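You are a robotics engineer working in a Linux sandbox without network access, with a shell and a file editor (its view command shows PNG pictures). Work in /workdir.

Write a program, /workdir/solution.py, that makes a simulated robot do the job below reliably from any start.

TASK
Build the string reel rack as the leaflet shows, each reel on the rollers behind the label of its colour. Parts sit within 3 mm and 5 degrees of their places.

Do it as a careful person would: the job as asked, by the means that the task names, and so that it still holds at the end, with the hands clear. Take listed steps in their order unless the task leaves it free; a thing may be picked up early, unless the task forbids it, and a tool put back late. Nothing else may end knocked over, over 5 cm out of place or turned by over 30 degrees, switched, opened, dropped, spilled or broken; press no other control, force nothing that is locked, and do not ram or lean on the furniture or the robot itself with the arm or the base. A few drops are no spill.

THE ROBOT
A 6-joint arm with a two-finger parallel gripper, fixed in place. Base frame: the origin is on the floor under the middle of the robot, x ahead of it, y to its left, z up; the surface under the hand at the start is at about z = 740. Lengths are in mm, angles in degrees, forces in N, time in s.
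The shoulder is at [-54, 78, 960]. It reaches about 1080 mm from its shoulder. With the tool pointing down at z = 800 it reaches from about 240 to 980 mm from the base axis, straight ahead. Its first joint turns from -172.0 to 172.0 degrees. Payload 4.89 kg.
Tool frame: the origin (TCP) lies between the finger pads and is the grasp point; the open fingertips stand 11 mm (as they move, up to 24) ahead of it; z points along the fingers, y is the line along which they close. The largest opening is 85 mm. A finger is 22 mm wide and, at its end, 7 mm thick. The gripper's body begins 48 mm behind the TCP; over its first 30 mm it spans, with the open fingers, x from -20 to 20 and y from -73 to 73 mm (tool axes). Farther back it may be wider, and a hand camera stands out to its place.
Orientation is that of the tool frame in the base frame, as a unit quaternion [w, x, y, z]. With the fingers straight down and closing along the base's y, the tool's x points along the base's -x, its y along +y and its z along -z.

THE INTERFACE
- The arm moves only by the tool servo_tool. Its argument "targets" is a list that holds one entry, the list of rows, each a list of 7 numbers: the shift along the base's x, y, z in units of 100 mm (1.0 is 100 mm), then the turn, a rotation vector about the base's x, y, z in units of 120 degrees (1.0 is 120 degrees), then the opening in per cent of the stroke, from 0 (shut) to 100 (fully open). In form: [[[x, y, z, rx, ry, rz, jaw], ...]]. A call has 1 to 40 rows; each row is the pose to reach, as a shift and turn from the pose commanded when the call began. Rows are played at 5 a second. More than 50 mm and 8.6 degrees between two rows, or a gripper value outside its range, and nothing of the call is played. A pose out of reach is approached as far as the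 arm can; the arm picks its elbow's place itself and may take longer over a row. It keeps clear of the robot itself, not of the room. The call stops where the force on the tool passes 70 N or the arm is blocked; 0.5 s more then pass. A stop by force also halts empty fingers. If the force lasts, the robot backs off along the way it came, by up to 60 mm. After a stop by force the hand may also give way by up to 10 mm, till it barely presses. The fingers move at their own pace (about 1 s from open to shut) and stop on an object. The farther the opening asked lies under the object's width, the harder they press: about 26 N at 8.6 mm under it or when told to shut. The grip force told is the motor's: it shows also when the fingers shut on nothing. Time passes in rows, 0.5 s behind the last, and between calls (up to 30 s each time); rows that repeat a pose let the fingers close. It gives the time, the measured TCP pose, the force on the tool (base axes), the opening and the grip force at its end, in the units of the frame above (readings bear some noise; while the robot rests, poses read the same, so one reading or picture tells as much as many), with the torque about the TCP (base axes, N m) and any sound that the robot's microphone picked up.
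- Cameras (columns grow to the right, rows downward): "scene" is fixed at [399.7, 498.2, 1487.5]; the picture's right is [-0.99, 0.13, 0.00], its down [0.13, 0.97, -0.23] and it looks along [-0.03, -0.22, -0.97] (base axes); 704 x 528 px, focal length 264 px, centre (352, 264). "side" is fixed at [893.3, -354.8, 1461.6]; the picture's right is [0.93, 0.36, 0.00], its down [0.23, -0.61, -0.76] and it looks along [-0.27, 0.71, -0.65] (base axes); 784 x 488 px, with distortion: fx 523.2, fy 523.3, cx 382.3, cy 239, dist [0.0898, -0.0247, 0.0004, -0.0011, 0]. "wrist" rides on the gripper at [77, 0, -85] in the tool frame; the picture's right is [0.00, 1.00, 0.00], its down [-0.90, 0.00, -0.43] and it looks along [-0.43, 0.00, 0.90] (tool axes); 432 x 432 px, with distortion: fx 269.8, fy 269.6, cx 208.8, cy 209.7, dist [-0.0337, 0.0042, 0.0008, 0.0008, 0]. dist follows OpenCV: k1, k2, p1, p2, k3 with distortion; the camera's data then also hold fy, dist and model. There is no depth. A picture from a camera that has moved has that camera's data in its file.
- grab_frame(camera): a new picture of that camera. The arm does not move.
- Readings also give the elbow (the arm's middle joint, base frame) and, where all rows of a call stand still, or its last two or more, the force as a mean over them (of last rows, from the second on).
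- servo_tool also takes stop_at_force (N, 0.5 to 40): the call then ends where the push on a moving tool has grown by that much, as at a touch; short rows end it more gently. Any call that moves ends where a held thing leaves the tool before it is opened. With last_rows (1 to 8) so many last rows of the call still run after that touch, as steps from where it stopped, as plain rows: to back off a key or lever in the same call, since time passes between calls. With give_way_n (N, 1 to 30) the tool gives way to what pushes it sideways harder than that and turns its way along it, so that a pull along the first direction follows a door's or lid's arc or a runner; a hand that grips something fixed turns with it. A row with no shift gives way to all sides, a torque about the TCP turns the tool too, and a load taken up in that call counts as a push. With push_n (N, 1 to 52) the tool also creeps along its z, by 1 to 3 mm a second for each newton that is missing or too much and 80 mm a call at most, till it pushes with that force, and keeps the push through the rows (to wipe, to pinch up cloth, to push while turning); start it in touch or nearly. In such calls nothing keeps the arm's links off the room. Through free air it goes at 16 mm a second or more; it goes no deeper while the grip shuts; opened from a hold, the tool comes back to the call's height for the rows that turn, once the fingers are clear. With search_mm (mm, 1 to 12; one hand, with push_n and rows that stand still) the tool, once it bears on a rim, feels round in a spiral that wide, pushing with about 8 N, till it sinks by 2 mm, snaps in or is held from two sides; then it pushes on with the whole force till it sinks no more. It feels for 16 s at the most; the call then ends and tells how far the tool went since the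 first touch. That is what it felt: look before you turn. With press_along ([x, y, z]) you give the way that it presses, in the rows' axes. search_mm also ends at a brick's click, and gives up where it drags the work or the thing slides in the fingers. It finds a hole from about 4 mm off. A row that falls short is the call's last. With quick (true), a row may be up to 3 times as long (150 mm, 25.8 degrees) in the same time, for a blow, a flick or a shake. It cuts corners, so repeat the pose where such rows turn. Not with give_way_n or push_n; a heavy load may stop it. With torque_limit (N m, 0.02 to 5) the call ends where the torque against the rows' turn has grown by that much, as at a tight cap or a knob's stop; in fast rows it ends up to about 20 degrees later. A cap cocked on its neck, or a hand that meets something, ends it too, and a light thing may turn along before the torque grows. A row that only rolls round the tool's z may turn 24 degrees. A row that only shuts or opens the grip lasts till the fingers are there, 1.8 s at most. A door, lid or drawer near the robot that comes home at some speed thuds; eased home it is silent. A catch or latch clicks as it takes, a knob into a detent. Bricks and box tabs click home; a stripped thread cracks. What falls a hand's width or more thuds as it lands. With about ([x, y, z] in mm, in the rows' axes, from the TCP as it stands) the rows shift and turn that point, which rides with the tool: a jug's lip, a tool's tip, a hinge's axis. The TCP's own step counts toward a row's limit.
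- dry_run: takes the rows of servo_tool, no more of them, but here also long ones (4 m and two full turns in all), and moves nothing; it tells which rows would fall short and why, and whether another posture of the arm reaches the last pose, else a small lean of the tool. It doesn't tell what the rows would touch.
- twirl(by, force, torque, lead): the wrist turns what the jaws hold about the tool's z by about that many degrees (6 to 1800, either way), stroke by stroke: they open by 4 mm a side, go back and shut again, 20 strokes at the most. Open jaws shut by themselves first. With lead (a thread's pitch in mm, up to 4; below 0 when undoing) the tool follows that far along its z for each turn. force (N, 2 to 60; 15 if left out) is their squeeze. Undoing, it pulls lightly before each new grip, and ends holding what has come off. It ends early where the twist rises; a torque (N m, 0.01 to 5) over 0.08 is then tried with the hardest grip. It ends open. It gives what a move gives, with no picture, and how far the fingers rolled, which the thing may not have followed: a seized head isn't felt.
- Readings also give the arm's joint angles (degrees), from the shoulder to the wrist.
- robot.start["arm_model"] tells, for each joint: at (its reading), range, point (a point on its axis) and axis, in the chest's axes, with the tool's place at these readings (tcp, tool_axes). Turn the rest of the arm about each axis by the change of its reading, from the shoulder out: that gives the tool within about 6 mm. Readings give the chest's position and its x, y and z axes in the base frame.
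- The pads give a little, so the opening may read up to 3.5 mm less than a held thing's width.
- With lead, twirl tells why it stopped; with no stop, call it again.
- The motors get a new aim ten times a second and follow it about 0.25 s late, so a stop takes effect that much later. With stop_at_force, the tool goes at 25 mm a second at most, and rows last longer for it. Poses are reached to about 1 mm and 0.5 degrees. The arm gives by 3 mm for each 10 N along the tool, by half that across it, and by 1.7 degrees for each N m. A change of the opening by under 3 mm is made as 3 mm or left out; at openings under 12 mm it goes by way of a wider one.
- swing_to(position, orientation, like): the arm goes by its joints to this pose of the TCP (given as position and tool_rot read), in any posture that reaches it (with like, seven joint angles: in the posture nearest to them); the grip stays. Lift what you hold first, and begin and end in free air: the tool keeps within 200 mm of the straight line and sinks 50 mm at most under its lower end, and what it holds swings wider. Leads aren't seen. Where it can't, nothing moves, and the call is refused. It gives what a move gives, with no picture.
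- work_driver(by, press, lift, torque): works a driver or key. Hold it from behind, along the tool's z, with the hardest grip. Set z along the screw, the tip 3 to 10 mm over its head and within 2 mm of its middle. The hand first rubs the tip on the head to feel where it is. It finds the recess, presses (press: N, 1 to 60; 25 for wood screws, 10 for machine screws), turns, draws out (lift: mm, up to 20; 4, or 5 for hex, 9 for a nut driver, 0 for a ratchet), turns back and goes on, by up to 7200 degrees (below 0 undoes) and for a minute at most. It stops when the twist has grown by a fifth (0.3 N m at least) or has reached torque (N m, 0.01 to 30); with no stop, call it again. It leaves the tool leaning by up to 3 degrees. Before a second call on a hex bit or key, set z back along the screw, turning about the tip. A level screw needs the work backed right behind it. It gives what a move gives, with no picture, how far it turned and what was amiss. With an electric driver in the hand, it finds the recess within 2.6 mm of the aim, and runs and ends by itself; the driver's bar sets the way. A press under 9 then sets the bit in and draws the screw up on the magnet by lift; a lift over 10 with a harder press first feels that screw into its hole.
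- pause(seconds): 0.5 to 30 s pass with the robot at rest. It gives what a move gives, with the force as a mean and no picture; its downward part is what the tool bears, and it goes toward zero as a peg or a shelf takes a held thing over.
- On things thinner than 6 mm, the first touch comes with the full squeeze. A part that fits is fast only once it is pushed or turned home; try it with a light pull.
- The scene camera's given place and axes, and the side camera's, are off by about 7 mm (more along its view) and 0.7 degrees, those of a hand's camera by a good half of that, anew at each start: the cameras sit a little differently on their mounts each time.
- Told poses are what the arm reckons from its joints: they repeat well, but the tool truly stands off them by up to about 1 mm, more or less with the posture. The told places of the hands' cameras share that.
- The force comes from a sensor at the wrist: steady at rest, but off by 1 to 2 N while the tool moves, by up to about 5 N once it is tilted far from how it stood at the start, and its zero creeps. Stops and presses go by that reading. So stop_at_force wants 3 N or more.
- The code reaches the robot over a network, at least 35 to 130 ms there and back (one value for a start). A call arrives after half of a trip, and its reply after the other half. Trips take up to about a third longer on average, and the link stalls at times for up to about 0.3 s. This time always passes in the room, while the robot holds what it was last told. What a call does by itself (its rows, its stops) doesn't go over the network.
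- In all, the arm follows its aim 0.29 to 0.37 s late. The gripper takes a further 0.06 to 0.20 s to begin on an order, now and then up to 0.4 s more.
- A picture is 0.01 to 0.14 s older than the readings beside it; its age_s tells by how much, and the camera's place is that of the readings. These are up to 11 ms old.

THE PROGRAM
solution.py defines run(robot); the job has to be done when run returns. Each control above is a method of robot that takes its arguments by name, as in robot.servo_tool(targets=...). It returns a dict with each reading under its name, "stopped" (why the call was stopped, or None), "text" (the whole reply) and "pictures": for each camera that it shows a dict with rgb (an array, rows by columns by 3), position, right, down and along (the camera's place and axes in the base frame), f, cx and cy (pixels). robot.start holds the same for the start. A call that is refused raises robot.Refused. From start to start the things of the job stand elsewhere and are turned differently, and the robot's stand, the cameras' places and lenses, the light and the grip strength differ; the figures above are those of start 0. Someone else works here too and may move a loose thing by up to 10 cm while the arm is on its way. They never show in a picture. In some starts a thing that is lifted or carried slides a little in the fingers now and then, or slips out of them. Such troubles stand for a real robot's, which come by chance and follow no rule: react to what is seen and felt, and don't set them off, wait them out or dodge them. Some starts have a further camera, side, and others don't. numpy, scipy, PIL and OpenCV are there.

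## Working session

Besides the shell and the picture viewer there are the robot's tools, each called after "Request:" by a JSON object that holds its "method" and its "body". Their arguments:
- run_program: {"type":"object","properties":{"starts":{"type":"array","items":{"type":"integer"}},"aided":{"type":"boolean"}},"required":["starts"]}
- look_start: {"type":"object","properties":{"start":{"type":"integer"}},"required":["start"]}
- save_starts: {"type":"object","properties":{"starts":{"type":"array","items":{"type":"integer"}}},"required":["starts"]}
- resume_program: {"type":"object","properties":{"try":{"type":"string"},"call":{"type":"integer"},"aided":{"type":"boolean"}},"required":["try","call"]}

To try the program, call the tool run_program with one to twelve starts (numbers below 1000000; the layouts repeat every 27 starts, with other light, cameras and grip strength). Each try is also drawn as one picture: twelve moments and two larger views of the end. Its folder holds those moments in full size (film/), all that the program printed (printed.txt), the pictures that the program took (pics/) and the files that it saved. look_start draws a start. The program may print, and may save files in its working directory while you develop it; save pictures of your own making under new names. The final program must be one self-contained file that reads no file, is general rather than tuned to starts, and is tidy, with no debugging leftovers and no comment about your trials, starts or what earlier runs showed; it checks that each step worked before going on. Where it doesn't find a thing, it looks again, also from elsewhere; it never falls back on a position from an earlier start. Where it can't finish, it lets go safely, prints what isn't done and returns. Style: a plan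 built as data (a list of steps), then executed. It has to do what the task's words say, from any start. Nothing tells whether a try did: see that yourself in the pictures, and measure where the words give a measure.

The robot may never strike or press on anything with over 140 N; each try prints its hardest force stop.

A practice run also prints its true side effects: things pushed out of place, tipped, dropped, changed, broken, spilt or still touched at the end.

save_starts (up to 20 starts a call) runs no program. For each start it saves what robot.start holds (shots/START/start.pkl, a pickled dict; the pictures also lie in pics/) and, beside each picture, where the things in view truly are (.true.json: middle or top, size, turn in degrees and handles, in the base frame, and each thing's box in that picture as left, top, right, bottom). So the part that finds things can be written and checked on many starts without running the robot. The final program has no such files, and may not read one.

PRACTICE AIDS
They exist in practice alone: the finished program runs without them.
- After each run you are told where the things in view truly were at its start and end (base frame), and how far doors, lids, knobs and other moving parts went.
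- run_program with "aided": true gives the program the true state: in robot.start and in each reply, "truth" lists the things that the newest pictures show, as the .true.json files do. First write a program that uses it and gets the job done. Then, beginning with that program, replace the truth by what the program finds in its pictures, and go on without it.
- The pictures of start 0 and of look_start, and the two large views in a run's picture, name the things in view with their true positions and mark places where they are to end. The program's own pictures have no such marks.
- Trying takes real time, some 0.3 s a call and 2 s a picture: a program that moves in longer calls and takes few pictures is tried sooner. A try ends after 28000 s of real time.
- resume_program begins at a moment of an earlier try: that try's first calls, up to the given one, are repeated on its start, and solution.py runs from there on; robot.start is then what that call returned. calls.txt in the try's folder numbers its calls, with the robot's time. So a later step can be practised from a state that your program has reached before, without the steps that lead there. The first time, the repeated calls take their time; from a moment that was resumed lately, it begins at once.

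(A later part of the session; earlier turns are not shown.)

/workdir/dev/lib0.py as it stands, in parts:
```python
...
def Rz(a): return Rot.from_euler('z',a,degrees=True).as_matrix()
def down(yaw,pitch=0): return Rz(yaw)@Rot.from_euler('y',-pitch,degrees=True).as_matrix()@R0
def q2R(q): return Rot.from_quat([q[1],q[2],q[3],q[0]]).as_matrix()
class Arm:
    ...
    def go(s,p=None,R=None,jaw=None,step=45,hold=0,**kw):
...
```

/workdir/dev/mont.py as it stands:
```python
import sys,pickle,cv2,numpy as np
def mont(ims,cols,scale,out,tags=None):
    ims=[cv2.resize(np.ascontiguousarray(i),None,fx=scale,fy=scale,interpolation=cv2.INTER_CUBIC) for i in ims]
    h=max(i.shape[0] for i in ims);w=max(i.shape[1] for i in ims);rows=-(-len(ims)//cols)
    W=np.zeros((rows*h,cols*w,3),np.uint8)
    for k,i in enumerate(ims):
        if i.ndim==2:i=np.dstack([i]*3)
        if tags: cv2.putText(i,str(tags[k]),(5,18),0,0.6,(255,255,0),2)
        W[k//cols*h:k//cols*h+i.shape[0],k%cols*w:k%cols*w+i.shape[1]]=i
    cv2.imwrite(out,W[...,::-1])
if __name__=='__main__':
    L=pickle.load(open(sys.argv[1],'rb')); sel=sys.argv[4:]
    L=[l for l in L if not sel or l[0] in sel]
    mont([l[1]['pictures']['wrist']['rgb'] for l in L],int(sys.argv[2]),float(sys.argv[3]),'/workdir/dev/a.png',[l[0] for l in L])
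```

View /workdir/dev/b.png

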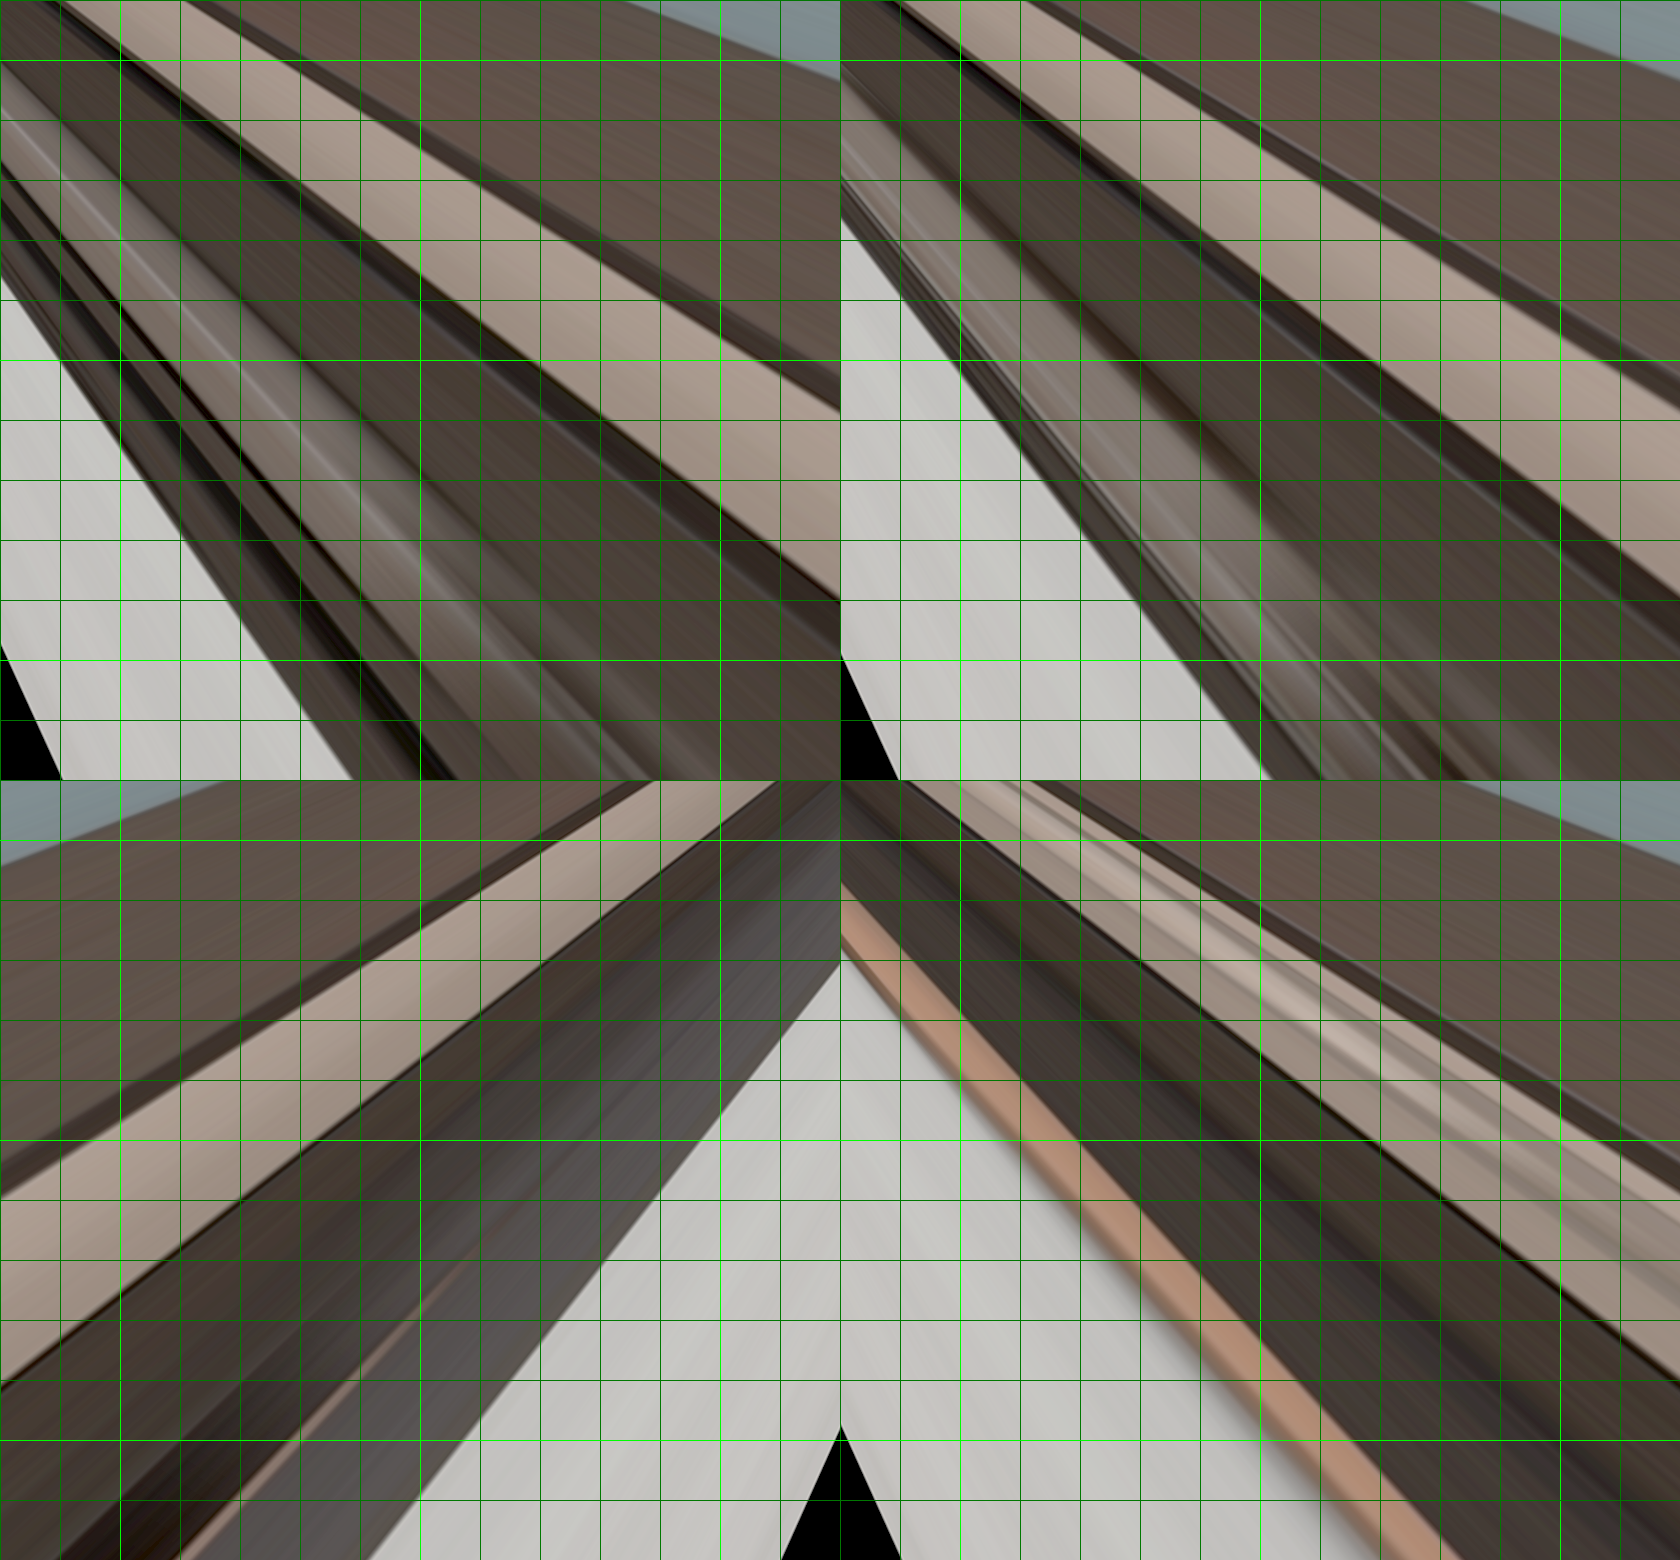

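View /workdir/dev/a.png

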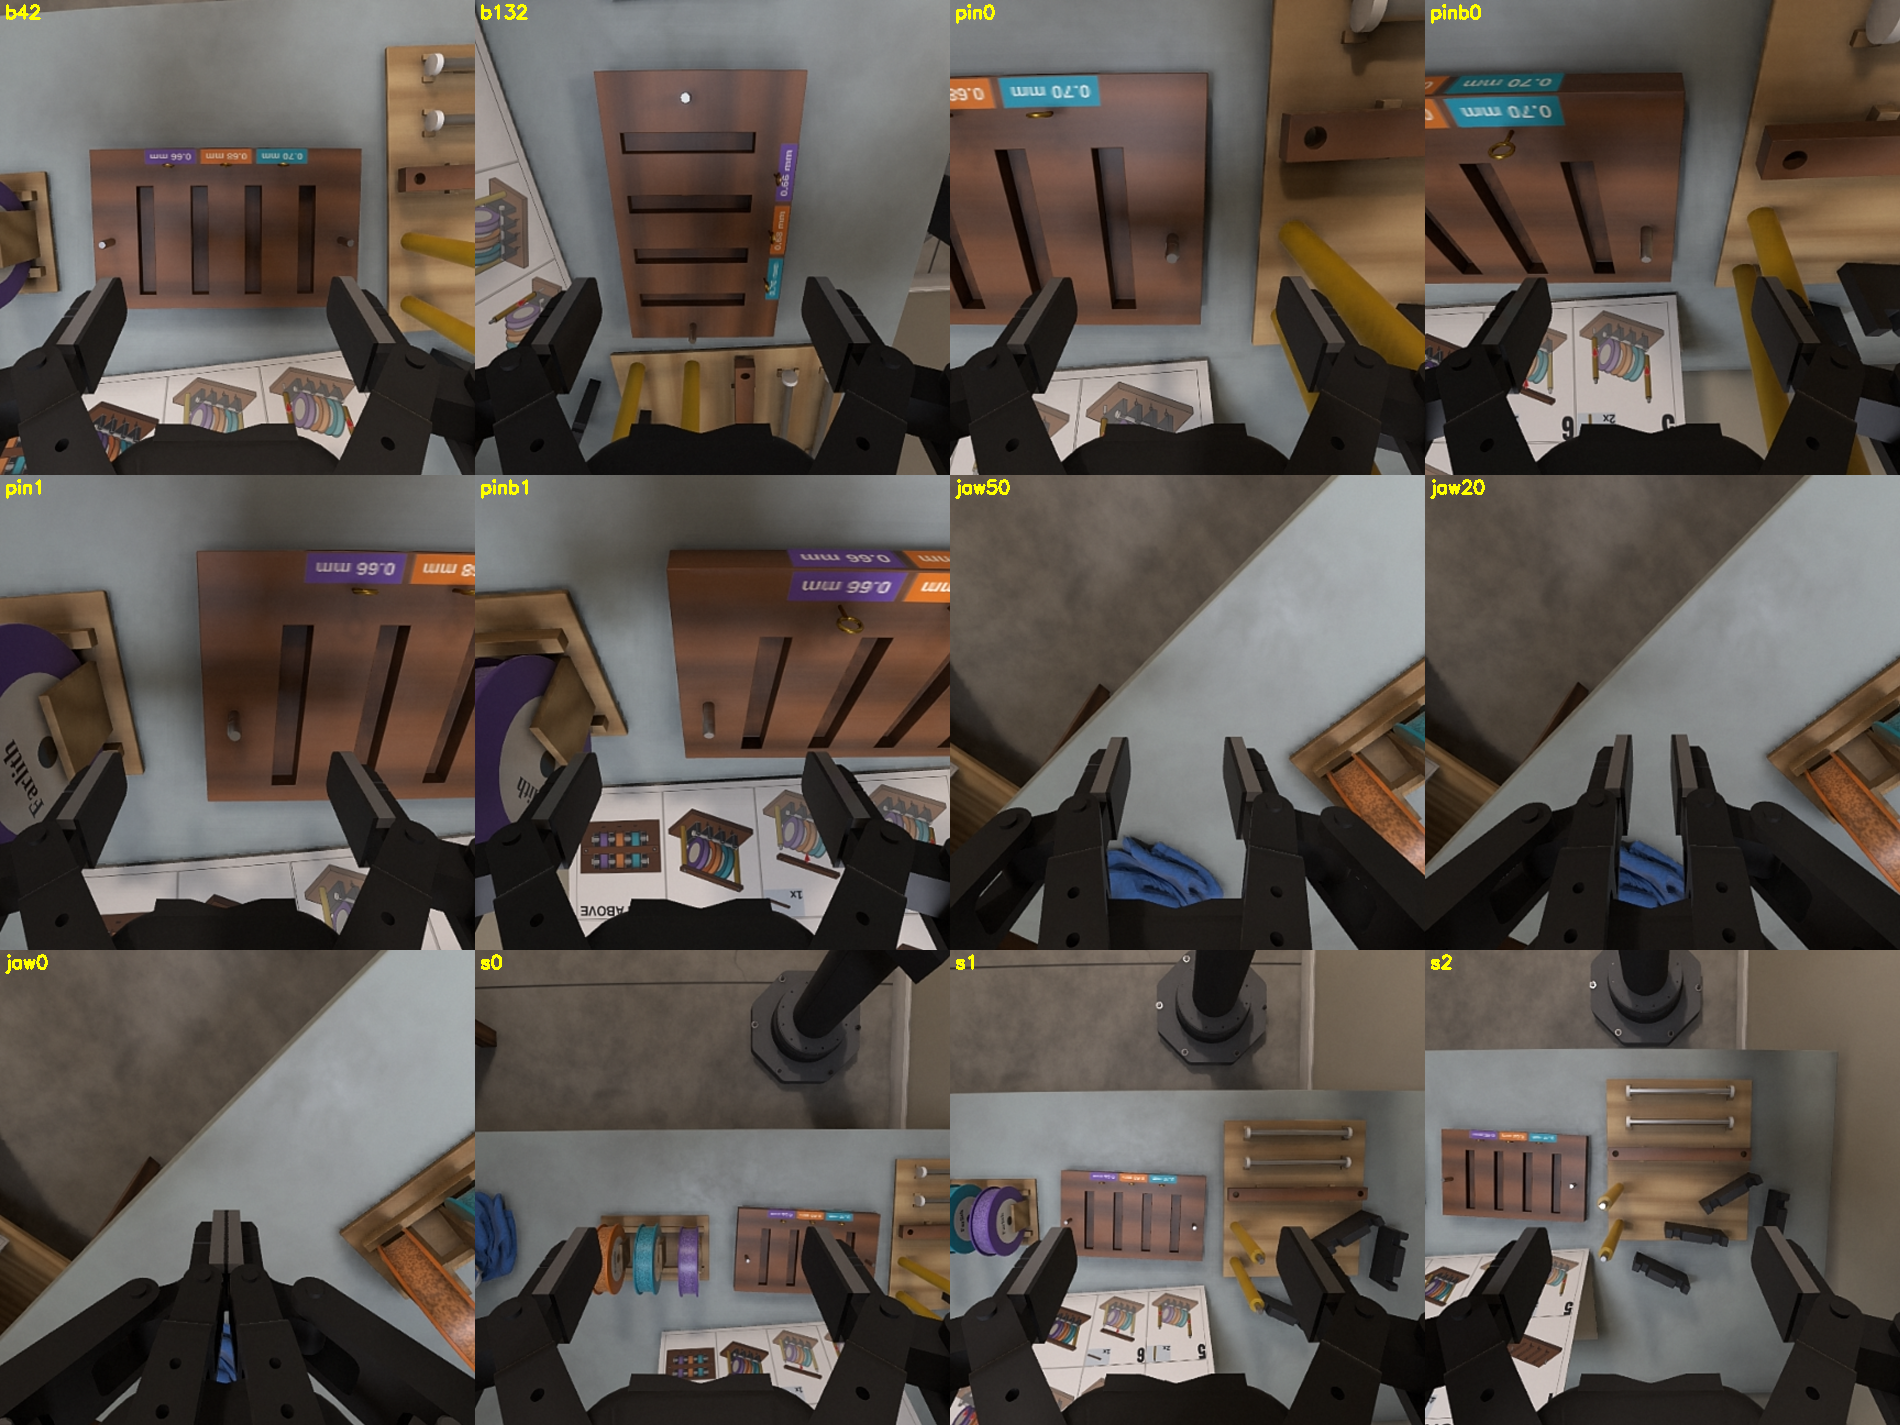

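```bash
cd /workdir && cat > dev/proj.py <<'E'
import numpy as np,cv2
def proj(p,P):
    C=np.array([p['right'],p['down'],p['along']]);Q=(P-p['position'])@C.T
    x=Q[...,0]/Q[...,2];y=Q[...,1]/Q[...,2];k1,k2,p1,p2,k3=p.get('dist',np.zeros(5));r=x*x+y*y;g=1+r*(k1+r*(k2+r*k3))
    return np.stack([p['f']*(x*g+2*p1*x*y+p2*(r+2*x*x))+p['cx'],p.get('fy',p['f'])*(y*g+p1*(r+2*y*y)+2*p2*x*y)+p['cy']],-1)
def samp(im,uv): return cv2.remap(np.ascontiguousarray(im),uv[...,0].astype(np.float32),uv[...,1].astype(np.float32),cv2.INTER_CUBIC)
E
python3 - <<'E'
import sys,pickle,numpy as np,cv2
sys.path.insert(0,'dev')
from mont import mont
from lib0 import *
from proj import *
L=pickle.load(open('runs/005_start0/log.pkl','rb'))
ims=[];raw=[]
for tag,r,last in L:
    if tag.startswith('hand'):
        p=r['pictures']['side']; R=q2R(last['tool_rot']); t=np.array(last['position']); raw.append(p['rgb'])
        ax=1 if tag in('hand2','hand3') else 0
        a,z=np.meshgrid(np.arange(-140,140,1/2),np.arange(-220,40,1/2)); P=np.zeros(a.shape+(3,));P[...,ax]=a;P[...,2]=z
        im=samp(p['rgb'],proj(p,P@R.T+t)); im=(255*(im/255)**.55).astype(np.uint8)
        for v in range(-140,140,20): cv2.line(im,((v+140)*2,0),((v+140)*2,780),(0,255,0) if v%100==0 else (0,120,0),1)
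        for v in range(-220,40,20): cv2.line(im,(0,(v+220)*2),(840,(v+220)*2),(0,255,0) if v%100==0 else (0,120,0),1)
        ims.append(im)
mont(ims+[r[:,100:660] for r in raw[1:3]],3,1,'dev/b.png')
E
```

```text
(no output)
```

View /workdir/dev/b.png

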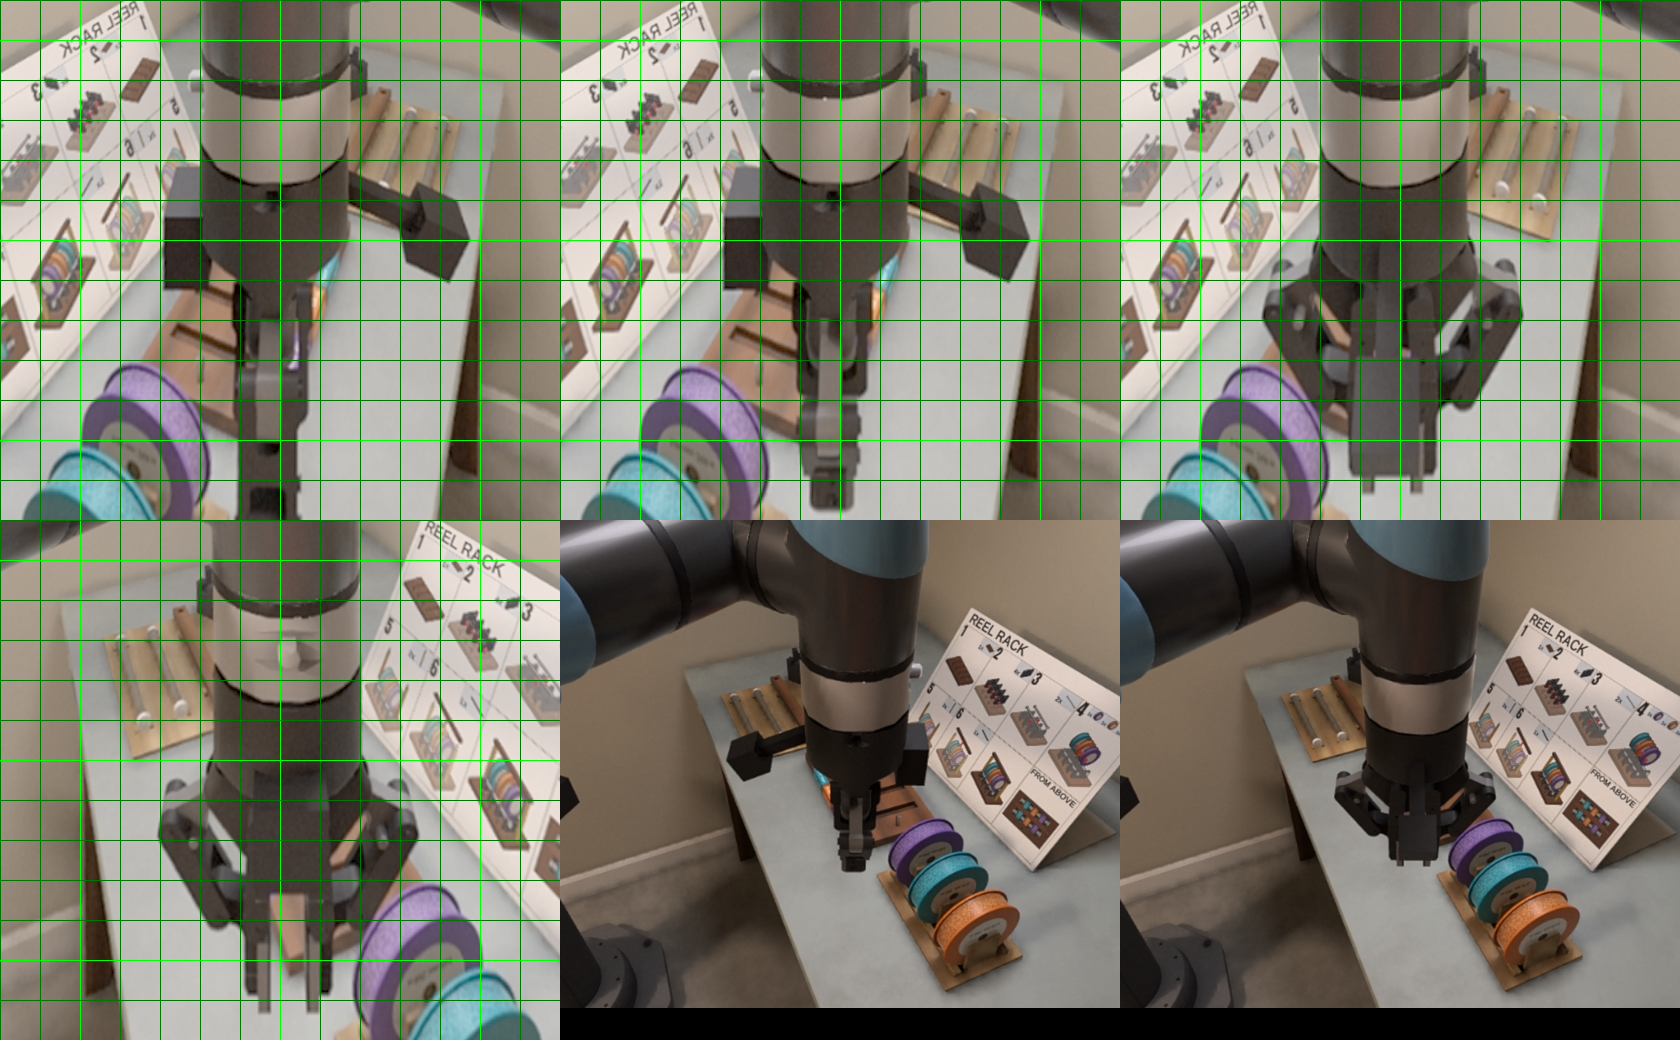

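```bash
cd /workdir && python3 - <<'E'
import sys,pickle,numpy as np,cv2
sys.path.insert(0,'dev')
from mont import mont
from lib0 import *
from proj import *
L={l[0]:l for l in pickle.load(open('runs/005_start0/log.pkl','rb'))}
ims=[]
for tag in ['b42','b132']:
    p=L[tag][1]['pictures']['wrist']
    S=6
    a,b=np.meshgrid(np.arange(-150,150,1/S),np.arange(-95,95,1/S)); P=np.dstack([a,b,0*a])@Rz(-48).T+[667,343,756]
    im=samp(p['rgb'],proj(p,P)); im=(255*(im/255)**.7).astype(np.uint8)
    for v in range(-150,150,10): cv2.line(im,((v+150)*S,0),((v+150)*S,2000),(0,255,0) if v%50==0 else (0,120,0),1)
    for v in range(-90,95,10): cv2.line(im,(0,(v+95)*S),(2000,(v+95)*S),(0,255,0) if v%50==0 else (0,120,0),1)
    ims.append(im)
mont(ims[:1],1,.8,'dev/b.png')
E
```

```text
(no output)
```

View /workdir/dev/b.png

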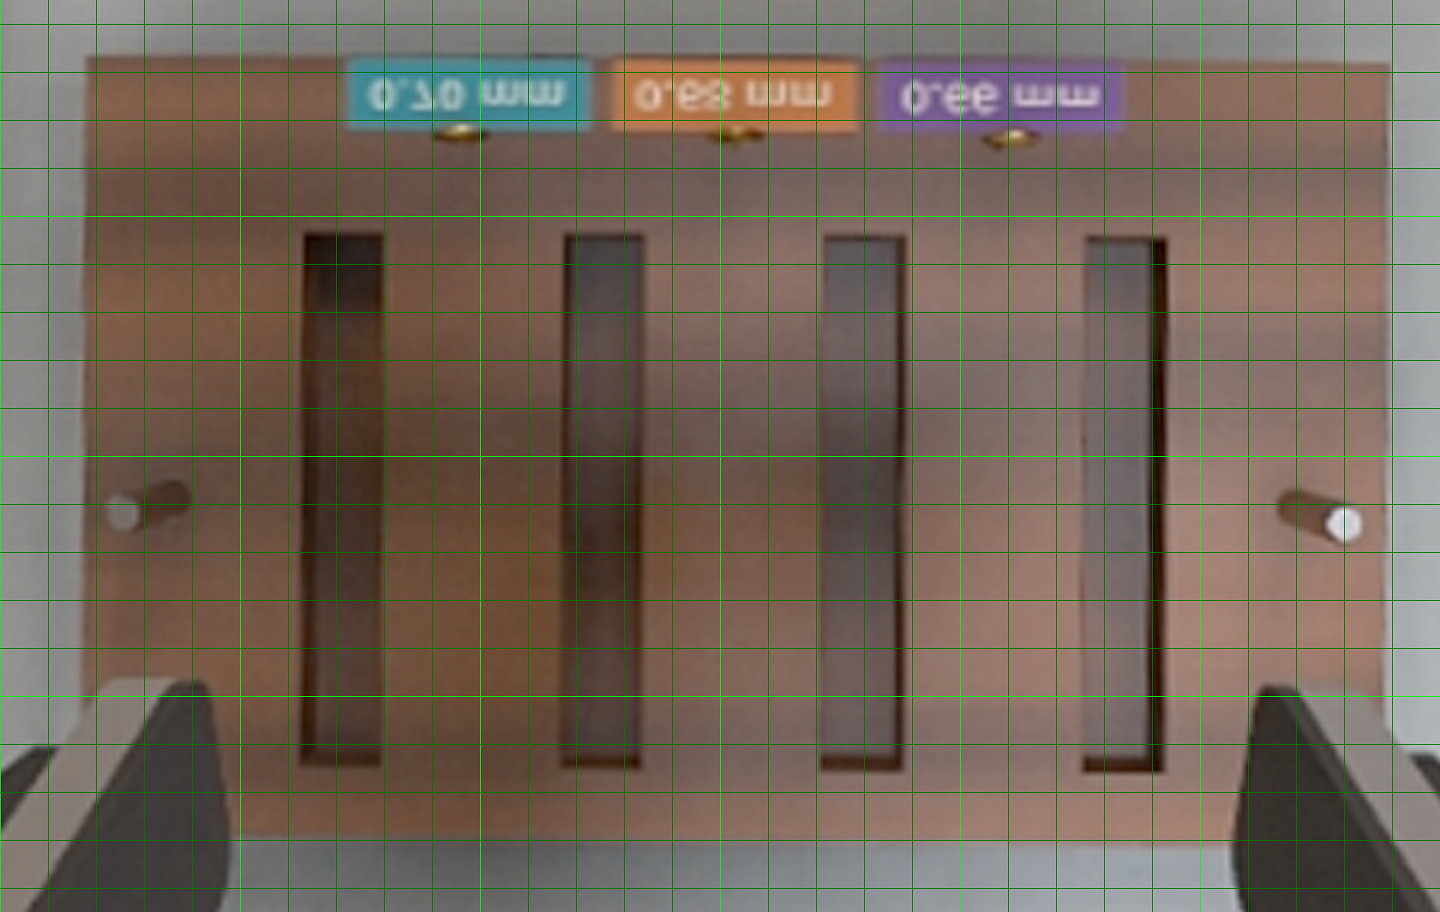

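```bash
cd /workdir && cat > dev/geo.py <<'E'
import sys,pickle,numpy as np,cv2
sys.path.insert(0,'/workdir/dev')
from mont import mont
from lib0 import *
from scipy.optimize import least_squares
def pose(R=np.eye(3),p=(0,0,0)):
    T=np.eye(4);T[:3,:3]=R;T[:3,3]=p;return T
def ap(T,P): return P@T[:3,:3].T+T[:3,3]
def tw(v): return pose(Rot.from_rotvec(v[3:],degrees=True).as_matrix(),v[:3])
inv=np.linalg.inv
class V:
    def __init__(s,l):
        s.tag=l[0];p=l[1]['pictures']['wrist'];s.K=np.array([[p['f'],0,p['cx']],[0,p['fy'],p['cy']],[0,0,1]])
        m=cv2.initUndistortRectifyMap(s.K,p['dist'],None,s.K,(432,432),cv2.CV_32FC1)
        s.im=cv2.remap(p['rgb'].astype(np.float32),*m,cv2.INTER_CUBIC)
        s.told=pose(Rot.from_matrix(np.column_stack([p['right'],p['down'],p['along']])).as_matrix(),p['position'])
        s.tool=pose(q2R(l[2]['tool_rot']),l[2]['position'])
        s.free=np.ones((432,432),np.uint8)
        cv2.fillPoly(s.free,[np.array([[0,320],[40,305],[60,262],[90,246],[118,246],[122,290],[92,360],[105,410],[138,378],[275,378],[310,410],[325,360],[292,290],[295,246],[325,246],[360,272],[385,308],[432,325],[432,432],[0,432]])],0)
    def px(s,P,M):
        Q=ap(inv(s.told@M),P); return Q[:,:2]/Q[:,2:]*[s.K[0,0],s.K[1,1]]+s.K[:2,2]
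def seg(a,b,n):
    a=np.array(a,float);b=np.array(b,float);L=np.linalg.norm(b-a);m=min(.3,2/L);t=np.linspace(m,1-m,n)[:,None];return np.hstack([a+(b-a)*t,np.tile((b-a)/L,(n,1))])
def find(v,uv,n,rng,pol=None):
    o=np.arange(-rng-1,rng+1.01,.5);t=np.stack([-n[:,1],n[:,0]],1)
    prof=0
    for k in(-1,0,1):
        q=(uv+k*t)[:,None]+o[None,:,None]*n[:,None]
        prof=prof+cv2.remap(v.im,q[...,0].astype(np.float32),q[...,1].astype(np.float32),cv2.INTER_CUBIC)/3
    d=prof[:,2:]-prof[:,:-2]; g=np.linalg.norm(d,axis=2); o=o[1:-1]
    if pol is not None: g=np.where(d.sum(2)*pol[:,None]<0,0,g)
    i=1+np.argmax(g[:,1:-1],1);r=np.arange(len(i));a,b,c=g[r,i-1],g[r,i],g[r,i+1]
    ok=(b>=a)&(b>=c)&(b>6)
    return o[i]+.25*(a-c)/np.minimum(a-2*b+c,-1e-6),ok
def measure(v,E,M,rng,pol=None):
    uv=v.px(E[:,:3],M);t=v.px(E[:,:3]+E[:,3:6]*.5,M)-uv;t/=np.linalg.norm(t,axis=1)[:,None];n=np.stack([t[:,1],-t[:,0]],1)
    d,ok=find(v,uv,n,rng,pol); ok&=(uv>6).all(1)&(uv<425).all(1); ij=np.clip(uv,0,431).astype(int); ok&=v.free[ij[:,1],ij[:,0]]>0
    return uv+d[:,None]*n,n,ok
def draw(v,uvs,S=3,cols=((0,255,0),(255,0,0),(0,128,255))):
    im=cv2.resize((255*(np.clip(v.im,0,255)/255)**.7).astype(np.uint8),None,fx=S,fy=S,interpolation=cv2.INTER_CUBIC)
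    for uv,c in zip(uvs,cols):
        for q in uv:
            if abs(q).max()<1000: cv2.circle(im,tuple(int(x) for x in (q+.5)*S),1,c,-1)
    return im
E
cat > dev/geo_base.py <<'E'
from geo import *
L=pickle.load(open('/workdir/runs/005_start0/log.pkl','rb'))
vs=[V(l) for l in L if l[0][0] in 'bp' or l[0] in('s0','s1','s2')]
names='L yf yb w l pitch h'.split(); g0=np.array([135,-92.5,69.5,8.5,55.5,54,16.])
def model(g):
    Lx,yf,yb,w,l,pi,h=g;E=[];kind=[];N=[]
    c=[(-Lx,yf),(Lx,yf),(Lx,yb),(-Lx,yb)];nn=[(0,-1,0),(1,0,0),(0,1,0),(-1,0,0)]
    for z,k in((0,0),(-h,1)):
        for i in range(4): E.append(seg((*c[i],z),(*c[(i+1)%4],z),40));kind+=[k]*40;N+=[nn[i]]*40
    for s in(-1.5,-.5,.5,1.5):
        c=[(s*pi-w,-l),(s*pi+w,-l),(s*pi+w,l),(s*pi-w,l)]
        for i in range(4): n=(5,25)[i%2];E.append(seg((*c[i],0),(*c[(i+1)%4],0),n));kind+=[2]*n;N+=[nn[i]]*n
    return np.vstack(E),np.array(kind),np.array(N,float)
B0=pose(Rz(-48),[667,343,756])@pose(p=(0,11.5,0))
x=np.r_[np.zeros(12),g0,0]
def world(x):
    B=B0@tw(x[6:12]);E,k,N=model(x[12:19]);return np.hstack([ap(B,E[:,:3]),E[:,3:]@B[:3,:3].T]),k,N@B[:3,:3].T
for rng in(8,6,4,2,2,1.5):
    W,k,N=world(x);M=tw(x[:6]);obs=[]
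    for v in vs:
        q,n,ok=measure(v,W,M,rng,np.where(k==2,-1,0))
        r=v.told[:3,3]-W[:,:3];f=(r*N).sum(1)/np.linalg.norm(r,axis=1)
        ok&=np.where(k==0,f<0,np.where(k==1,f>0.15,True));obs.append((q,n,ok))
    def res(x,split=False):
        W=world(x)[0];M=tw(x[:6]);r=[(((v.px(W[ok,:3],M)-209)*(1+x[19]*0)+209-q[ok])*n[ok]).sum(1) for v,(q,n,ok) in zip(vs,obs)]
        return r if split else np.concatenate(r+[(x[12:19]-g0)*(10 if rng>3 else .01),x[19:]])
    x=least_squares(res,x,loss='soft_l1',f_scale=.3).x
    print(np.round(x,2),np.median(abs(res(x))))
np.save('/workdir/dev/x0.npy',x);print(B0@tw(x[6:12]))
for v,r,(q,n,ok) in zip(vs,res(x,True),obs):
    def r1(y):
        xx=x.copy();xx[[6,7,11]]+=y;return ((v.px(world(xx)[0][ok,:3],tw(x[:6]))-q[ok])*n[ok]).sum(1)
    s=least_squares(r1,np.zeros(3),loss='soft_l1',f_scale=.3)
    print(v.tag,len(r),np.round(np.median(abs(r)),2),np.round(s.x,2),np.round(np.median(abs(s.fun)),2),np.round((inv(v.tool)@v.told)[:3,3],2),np.round(Rot.from_matrix((inv(v.tool)@v.told)[:3,:3]).as_rotvec(degrees=True),2))
W=world(x)[0]
mont([draw(v,[v.px(W[o[2],:3],tw(x[:6])),o[0][o[2]]],2) for v,o in list(zip(vs,obs))[0:9:2][:4]],2,1,'/workdir/dev/a.png')
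E
cd dev && python3 geo_base.py
```

```text
[ 6.100e-01  1.570e+00 -3.850e+00 -1.400e-01  3.400e-01  2.000e-01
  1.100e-01 -1.100e-01  6.210e+00  2.000e-01 -7.000e-02  2.100e-01
  1.350e+02 -9.167e+01  7.000e+01  8.660e+00  5.553e+01  5.402e+01
  1.637e+01  0.000e+00] 0.18297271957012534
[ 4.9000e-01  1.8000e+00 -4.2300e+00 -1.2000e-01  3.7000e-01  1.9000e-01
  1.2000e-01 -1.0000e-01  6.6100e+00  1.7000e-01 -5.0000e-02  2.4000e-01
  1.3499e+02 -9.1550e+01  7.0040e+01  8.6600e+00  5.5540e+01  5.4020e+01
  1.6000e+01  0.0000e+00] 0.16753439439545328
[ 6.2000e-01  1.7600e+00 -4.2900e+00 -1.3000e-01  3.4000e-01  1.8000e-01
  1.1000e-01 -1.0000e-01  6.5900e+00  1.6000e-01 -7.0000e-02  2.4000e-01
  1.3499e+02 -9.1650e+01  7.0070e+01  8.6900e+00  5.5560e+01  5.4020e+01
  1.5990e+01  0.0000e+00] 0.1595329661767517
[ 6.3000e-01  1.8500e+00 -4.4400e+00 -1.3000e-01  3.4000e-01  1.8000e-01
  1.1000e-01 -9.0000e-02  6.7700e+00  7.0000e-02 -7.0000e-02  2.3000e-01
  1.3497e+02 -9.1690e+01  7.0240e+01  8.7000e+00  5.5590e+01  5.4020e+01
  1.5490e+01  0.0000e+00] 0.1539355622032661
[ 6.4000e-01  1.8600e+00 -4.4500e+00 -1.3000e-01  3.4000e-01  1.8000e-01
  1.1000e-01 -9.0000e-02  6.7800e+00  7.0000e-02 -7.0000e-02  2.3000e-01
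  1.3496e+02 -9.1670e+01  7.0250e+01  8.7000e+00  5.5590e+01  5.4020e+01
  1.5480e+01  0.0000e+00] 0.15198708556931972
[ 6.5000e-01  1.9000e+00 -4.5300e+00 -1.3000e-01  3.4000e-01  1.7000e-01
  1.0000e-01 -9.0000e-02  6.8500e+00  6.0000e-02 -8.0000e-02  2.4000e-01
  1.3498e+02 -9.1670e+01  7.0250e+01  8.7000e+00  5.5600e+01  5.4020e+01
  1.5700e+01  0.0000e+00] 0.1481535973835032
[[ 6.72174495e-01  7.40390945e-01 -1.64222024e-03  6.75547944e+02]
 [-7.40391571e-01  6.72175742e-01  3.05465669e-04  3.50558941e+02]
 [ 1.33002462e-03  1.01055979e-03  9.99998605e-01  7.62850316e+02]
 [ 0.00000000e+00  0.00000000e+00  0.00000000e+00  1.00000000e+00]]
b42 371 0.17 [-0.03 -0.03 -0.01] 0.17 [ 76.42  -0.29 -83.89] [-19.94 -19.92  88.27]
b132 398 0.16 [0.18 0.01 0.01] 0.15 [ 77.08  -0.24 -84.04] [-20.02 -19.84  88.37]
b180 352 0.1 [-0.1   0.19  0.01] 0.11 [ 76.96   0.14 -84.11] [-19.83 -19.94  88.38]
b87 380 0.12 [-0.    0.12  0.01] 0.13 [ 76.93  -0.23 -84.37] [-19.91 -19.91  88.29]
b-3 376 0.12 [ 0.04 -0.02 -0.01] 0.11 [ 76.47   0.13 -84.52] [-19.91 -19.94  88.4 ]
b-48 396 0.15 [ 0.08 -0.07  0.  ] 0.14 [ 76.46   0.15 -84.24] [-19.96 -19.97  88.29]
b-130 377 0.14 [0.   0.05 0.02] 0.14 [ 77.07   0.98 -83.81] [-19.95 -20.04  88.36]
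pin0 194 0.39 [-0.27  0.13  0.05] 0.22 [ 76.55  -0.09 -83.89] [-20.11 -20.06  88.37]
pinb0 212 0.17 [0.16 0.04 0.01] 0.18 [ 76.69  -0.28 -84.4 ] [-19.98 -19.96  88.36]
pin1 216 0.11 [-0.05 -0.09 -0.  ] 0.12 [ 76.47  -0.18 -84.16] [-19.95 -19.98  88.22]
pinb1 227 0.11 [-0.05 -0.12  0.01] 0.11 [ 7.669e+01  2.000e-02 -8.430e+01] [-19.93 -19.91  88.34]
s0 195 0.28 [ 0.58 -0.04 -0.01] 0.16 [ 76.58  -0.17 -84.11] [-19.96 -19.97  88.37]
s1 333 0.18 [ 0.   -0.43  0.05] 0.17 [ 76.74   0.21 -84.29] [-19.94 -20.    88.35]
s2 365 0.12 [-0.22  0.09 -0.09] 0.1 [ 7.645e+01  4.000e-02 -8.479e+01] [-19.89 -19.92  88.44]
```

```bash
cd /workdir/dev && sed -i 's/g0=np.array(\[135,-92.5,69.5,8.5,55.5,54,16.\])/g0=np.array([135,-92,70,8.6,55.6,54,22.])/; s/343,756/343,762/; 1a np.set_printoptions(suppress=True,linewidth=200)' geo_base.py && python3 geo_base.py | sed -n '6,12p' && cat > rect.py <<'E'
from geo import *
M=tw(np.load('/workdir/dev/x0.npy')[:6])
def rect(v,T,ax,ra,rb,S=8,M=M,grid=10):
    a,b=np.meshgrid(np.arange(*ra,1/S),np.arange(*rb,1/S));P=np.zeros(a.shape+(3,));P[...,ax[0]]=a;P[...,ax[1]]=b
    uv=v.px(ap(T,P.reshape(-1,3)),M).reshape(a.shape+(2,)).astype(np.float32)
    im=cv2.remap(v.im,uv[...,0].copy(),uv[...,1].copy(),cv2.INTER_CUBIC);im=(255*(np.clip(im,0,255)/255)**.55).astype(np.uint8)
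    for x in range(-300,300,grid):
        for y in range(-300,300,grid):
            cv2.circle(im,(int((x-ra[0])*S),int((y-rb[0])*S)),2 if x==0 or y==0 else 1,(255,0,0) if x%50==0 and y%50==0 else (0,255,0),-1)
    return im
if __name__=='__main__':
    L={l[0]:V(l) for l in pickle.load(open('/workdir/runs/004_start0/log.pkl','rb'))}
    D=pose(Rz(38),[381,744,800])
    ims=[rect(L['div'],D@pose(p=(0,-8,0)),(0,2),(-60,60),(-65,10),7),rect(L['div2'],D,(0,1),(-60,60),(-30,30),7),
     rect(L['rollers'],pose(Rz(-45),[378,491,758]),(0,1),(-105,105),(-25,70),4),rect(L['rollers2'],pose(Rz(-45),[339,453,758]),(0,1),(50,110),(-20,20),12),
     rect(L['div2'],pose(Rz(-45),[419,532,770]),(0,1),(-140,-60),(-25,25),10),rect(L['up'],pose(Rz(-45),[545,499,934]),(0,1),(-30,30),(-30,15),12)]
    mont(ims,2,1,'/workdir/dev/a.png')
E
python3 rect.py
```

```text
[  0.65   1.76  -4.33  -0.13   0.34   0.18   0.1   -0.12   0.63   0.12  -0.08   0.23 134.98 -91.76  70.13   8.7   55.58  54.02  19.94   0.  ] 0.1452720114626301
[[  0.67204581   0.74050533  -0.00250861 675.52805081]
 [ -0.74050834   0.67204702  -0.00044935 350.53898776]
 [  0.00135316   0.00215963   0.99999675 762.63115901]
 [  0.           0.           0.           1.        ]]
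b42 371 0.17 [-0.03 -0.07 -0.01] 0.17 [ 76.42  -0.29 -83.89] [-19.94 -19.92  88.27]
b132 398 0.17 [0.2  0.07 0.01] 0.14 [ 77.08  -0.24 -84.04] [-20.02 -19.84  88.37]
```

View /workdir/dev/a.png

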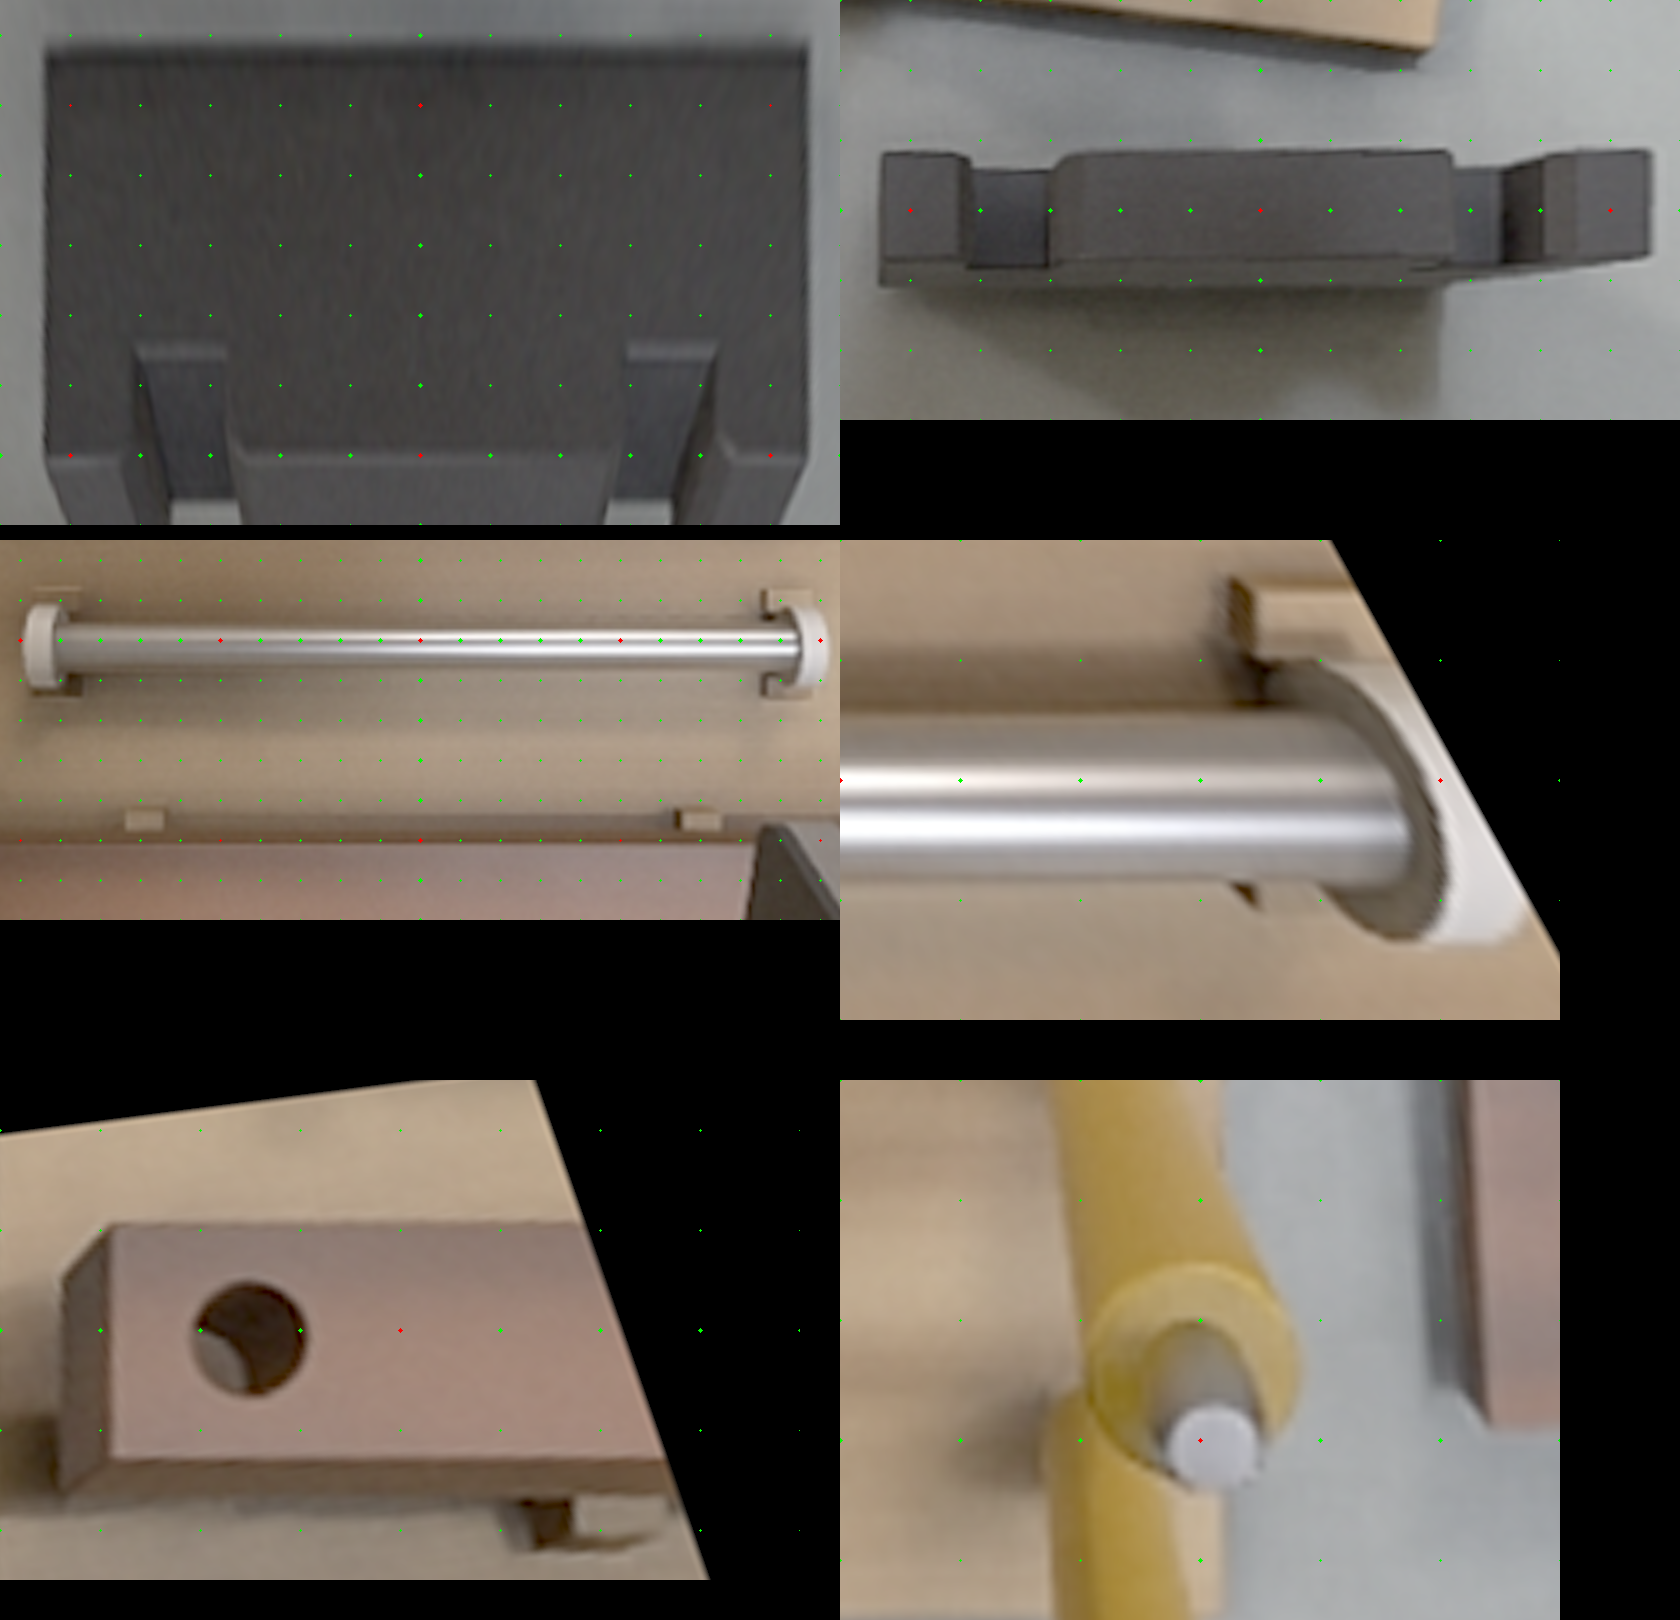

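```bash
cd /workdir && cat dev/lib0.py > solution.py; cat >> solution.py <<'E'
def run(robot):
    a=Arm(robot)
    rng=np.random.default_rng(0); out=[]
    def rel(d,rv=(0,0,0),n=2,jaw=100,**kw):
        r=robot.servo_tool(targets=[[[float(x) for x in [d[0]/100,d[1]/100,d[2]/100,rv[0]/120,rv[1]/120,rv[2]/120,jaw]]]*n],**kw); a.last=r
        out.append([*d,*rv,*r['position'],*Rot.from_matrix(q2R(r['tool_rot'])@down(20).T).as_rotvec(degrees=True),*r['joint angles']])
    a.go([600,300,1080],down(20),hold=3)
    rel((0,0,0))
    for ax in range(3):
        for k in range(16): rel(np.eye(3)[ax]*.25)
    for k in range(25): rel(rng.uniform(-1,1,3))
    for k in range(25): rel(rng.uniform(-5,5,3))
    for k in range(20): rel((0,0,0),rng.uniform(-.5,.5,3))
    for k in range(12): rel((0,0,0),rng.uniform(-3,3,3))
    np.save('out.npy',out)
E
```

```text
(no output)
```

Request:
{"method": "run_program", "body": {"starts": [0], "aided": true}}

```text
start 0: the program ran to its end; ended at 147 s after 132 calls; force stops 0; side effects: none; picture: runs/006_start0/film.png
truly, at the start (base frame, mm): reel rack base middle [667.0, 343.0, 763.0], turned -48.0 degrees; black divider middle [405.0, 644.0, 778.0], turned 76.0 degrees; black divider middle [381.0, 744.0, 770.0], turned 128.0 degrees; black divider middle [502.0, 655.0, 778.0], turned 36.0 degrees; black divider middle [600.0, 666.0, 770.0], turned 20.0 degrees; steel roller middle [339.0, 453.0, 758.0], turned -135.0 degrees; yellow upright middle [545.0, 499.0, 841.0], turned -45.0 degrees; steel roller middle [378.0, 491.0, 758.0], turned -135.0 degrees; yellow upright middle [595.0, 548.0, 841.0], turned -45.0 degrees; wooden top bar middle [419.0, 532.0, 763.0], turned -45.0 degrees; teal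 string reel middle [867.0, 132.0, 808.0], turned -135.0 degrees; orange string reel middle [916.0, 82.0, 808.0], turned -135.0 degrees; purple string reel middle [820.0, 184.0, 808.0], turned -135.0 degrees; rack parts board middle [430.0, 543.0, 754.0], turned -45.0 degrees
truly, at the end (base frame, mm): reel rack base middle [667.0, 343.0, 763.0], turned -48.0 degrees; black divider middle [405.0, 644.0, 778.0], turned 76.0 degrees; black divider middle [381.0, 744.0, 770.0], turned 128.0 degrees; black divider middle [502.0, 655.0, 778.0], turned 36.0 degrees; black divider middle [600.0, 666.0, 770.0], turned 20.0 degrees; steel roller middle [339.0, 453.0, 758.0], turned -135.0 degrees; yellow upright middle [545.0, 499.0, 841.0], turned -45.0 degrees; steel roller middle [378.0, 491.0, 758.0], turned -135.0 degrees; yellow upright middle [595.0, 548.0, 841.0], turned -45.0 degrees; wooden top bar middle [419.0, 532.0, 763.0], turned -45.0 degrees; teal string reel middle [867.0, 132.0, 808.0], turned -135.0 degrees; orange string reel middle [916.0, 82.0, 808.0], turned -135.0 degrees; purple string reel middle [820.0, 184.0, 808.0], turned -135.0 degrees; reel rack leaflet middle [893.0, 474.0, 873.0], turned -42.0 degrees; rack parts board middle [430.0, 543.0, 754.0], turned -45.0 degrees
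```

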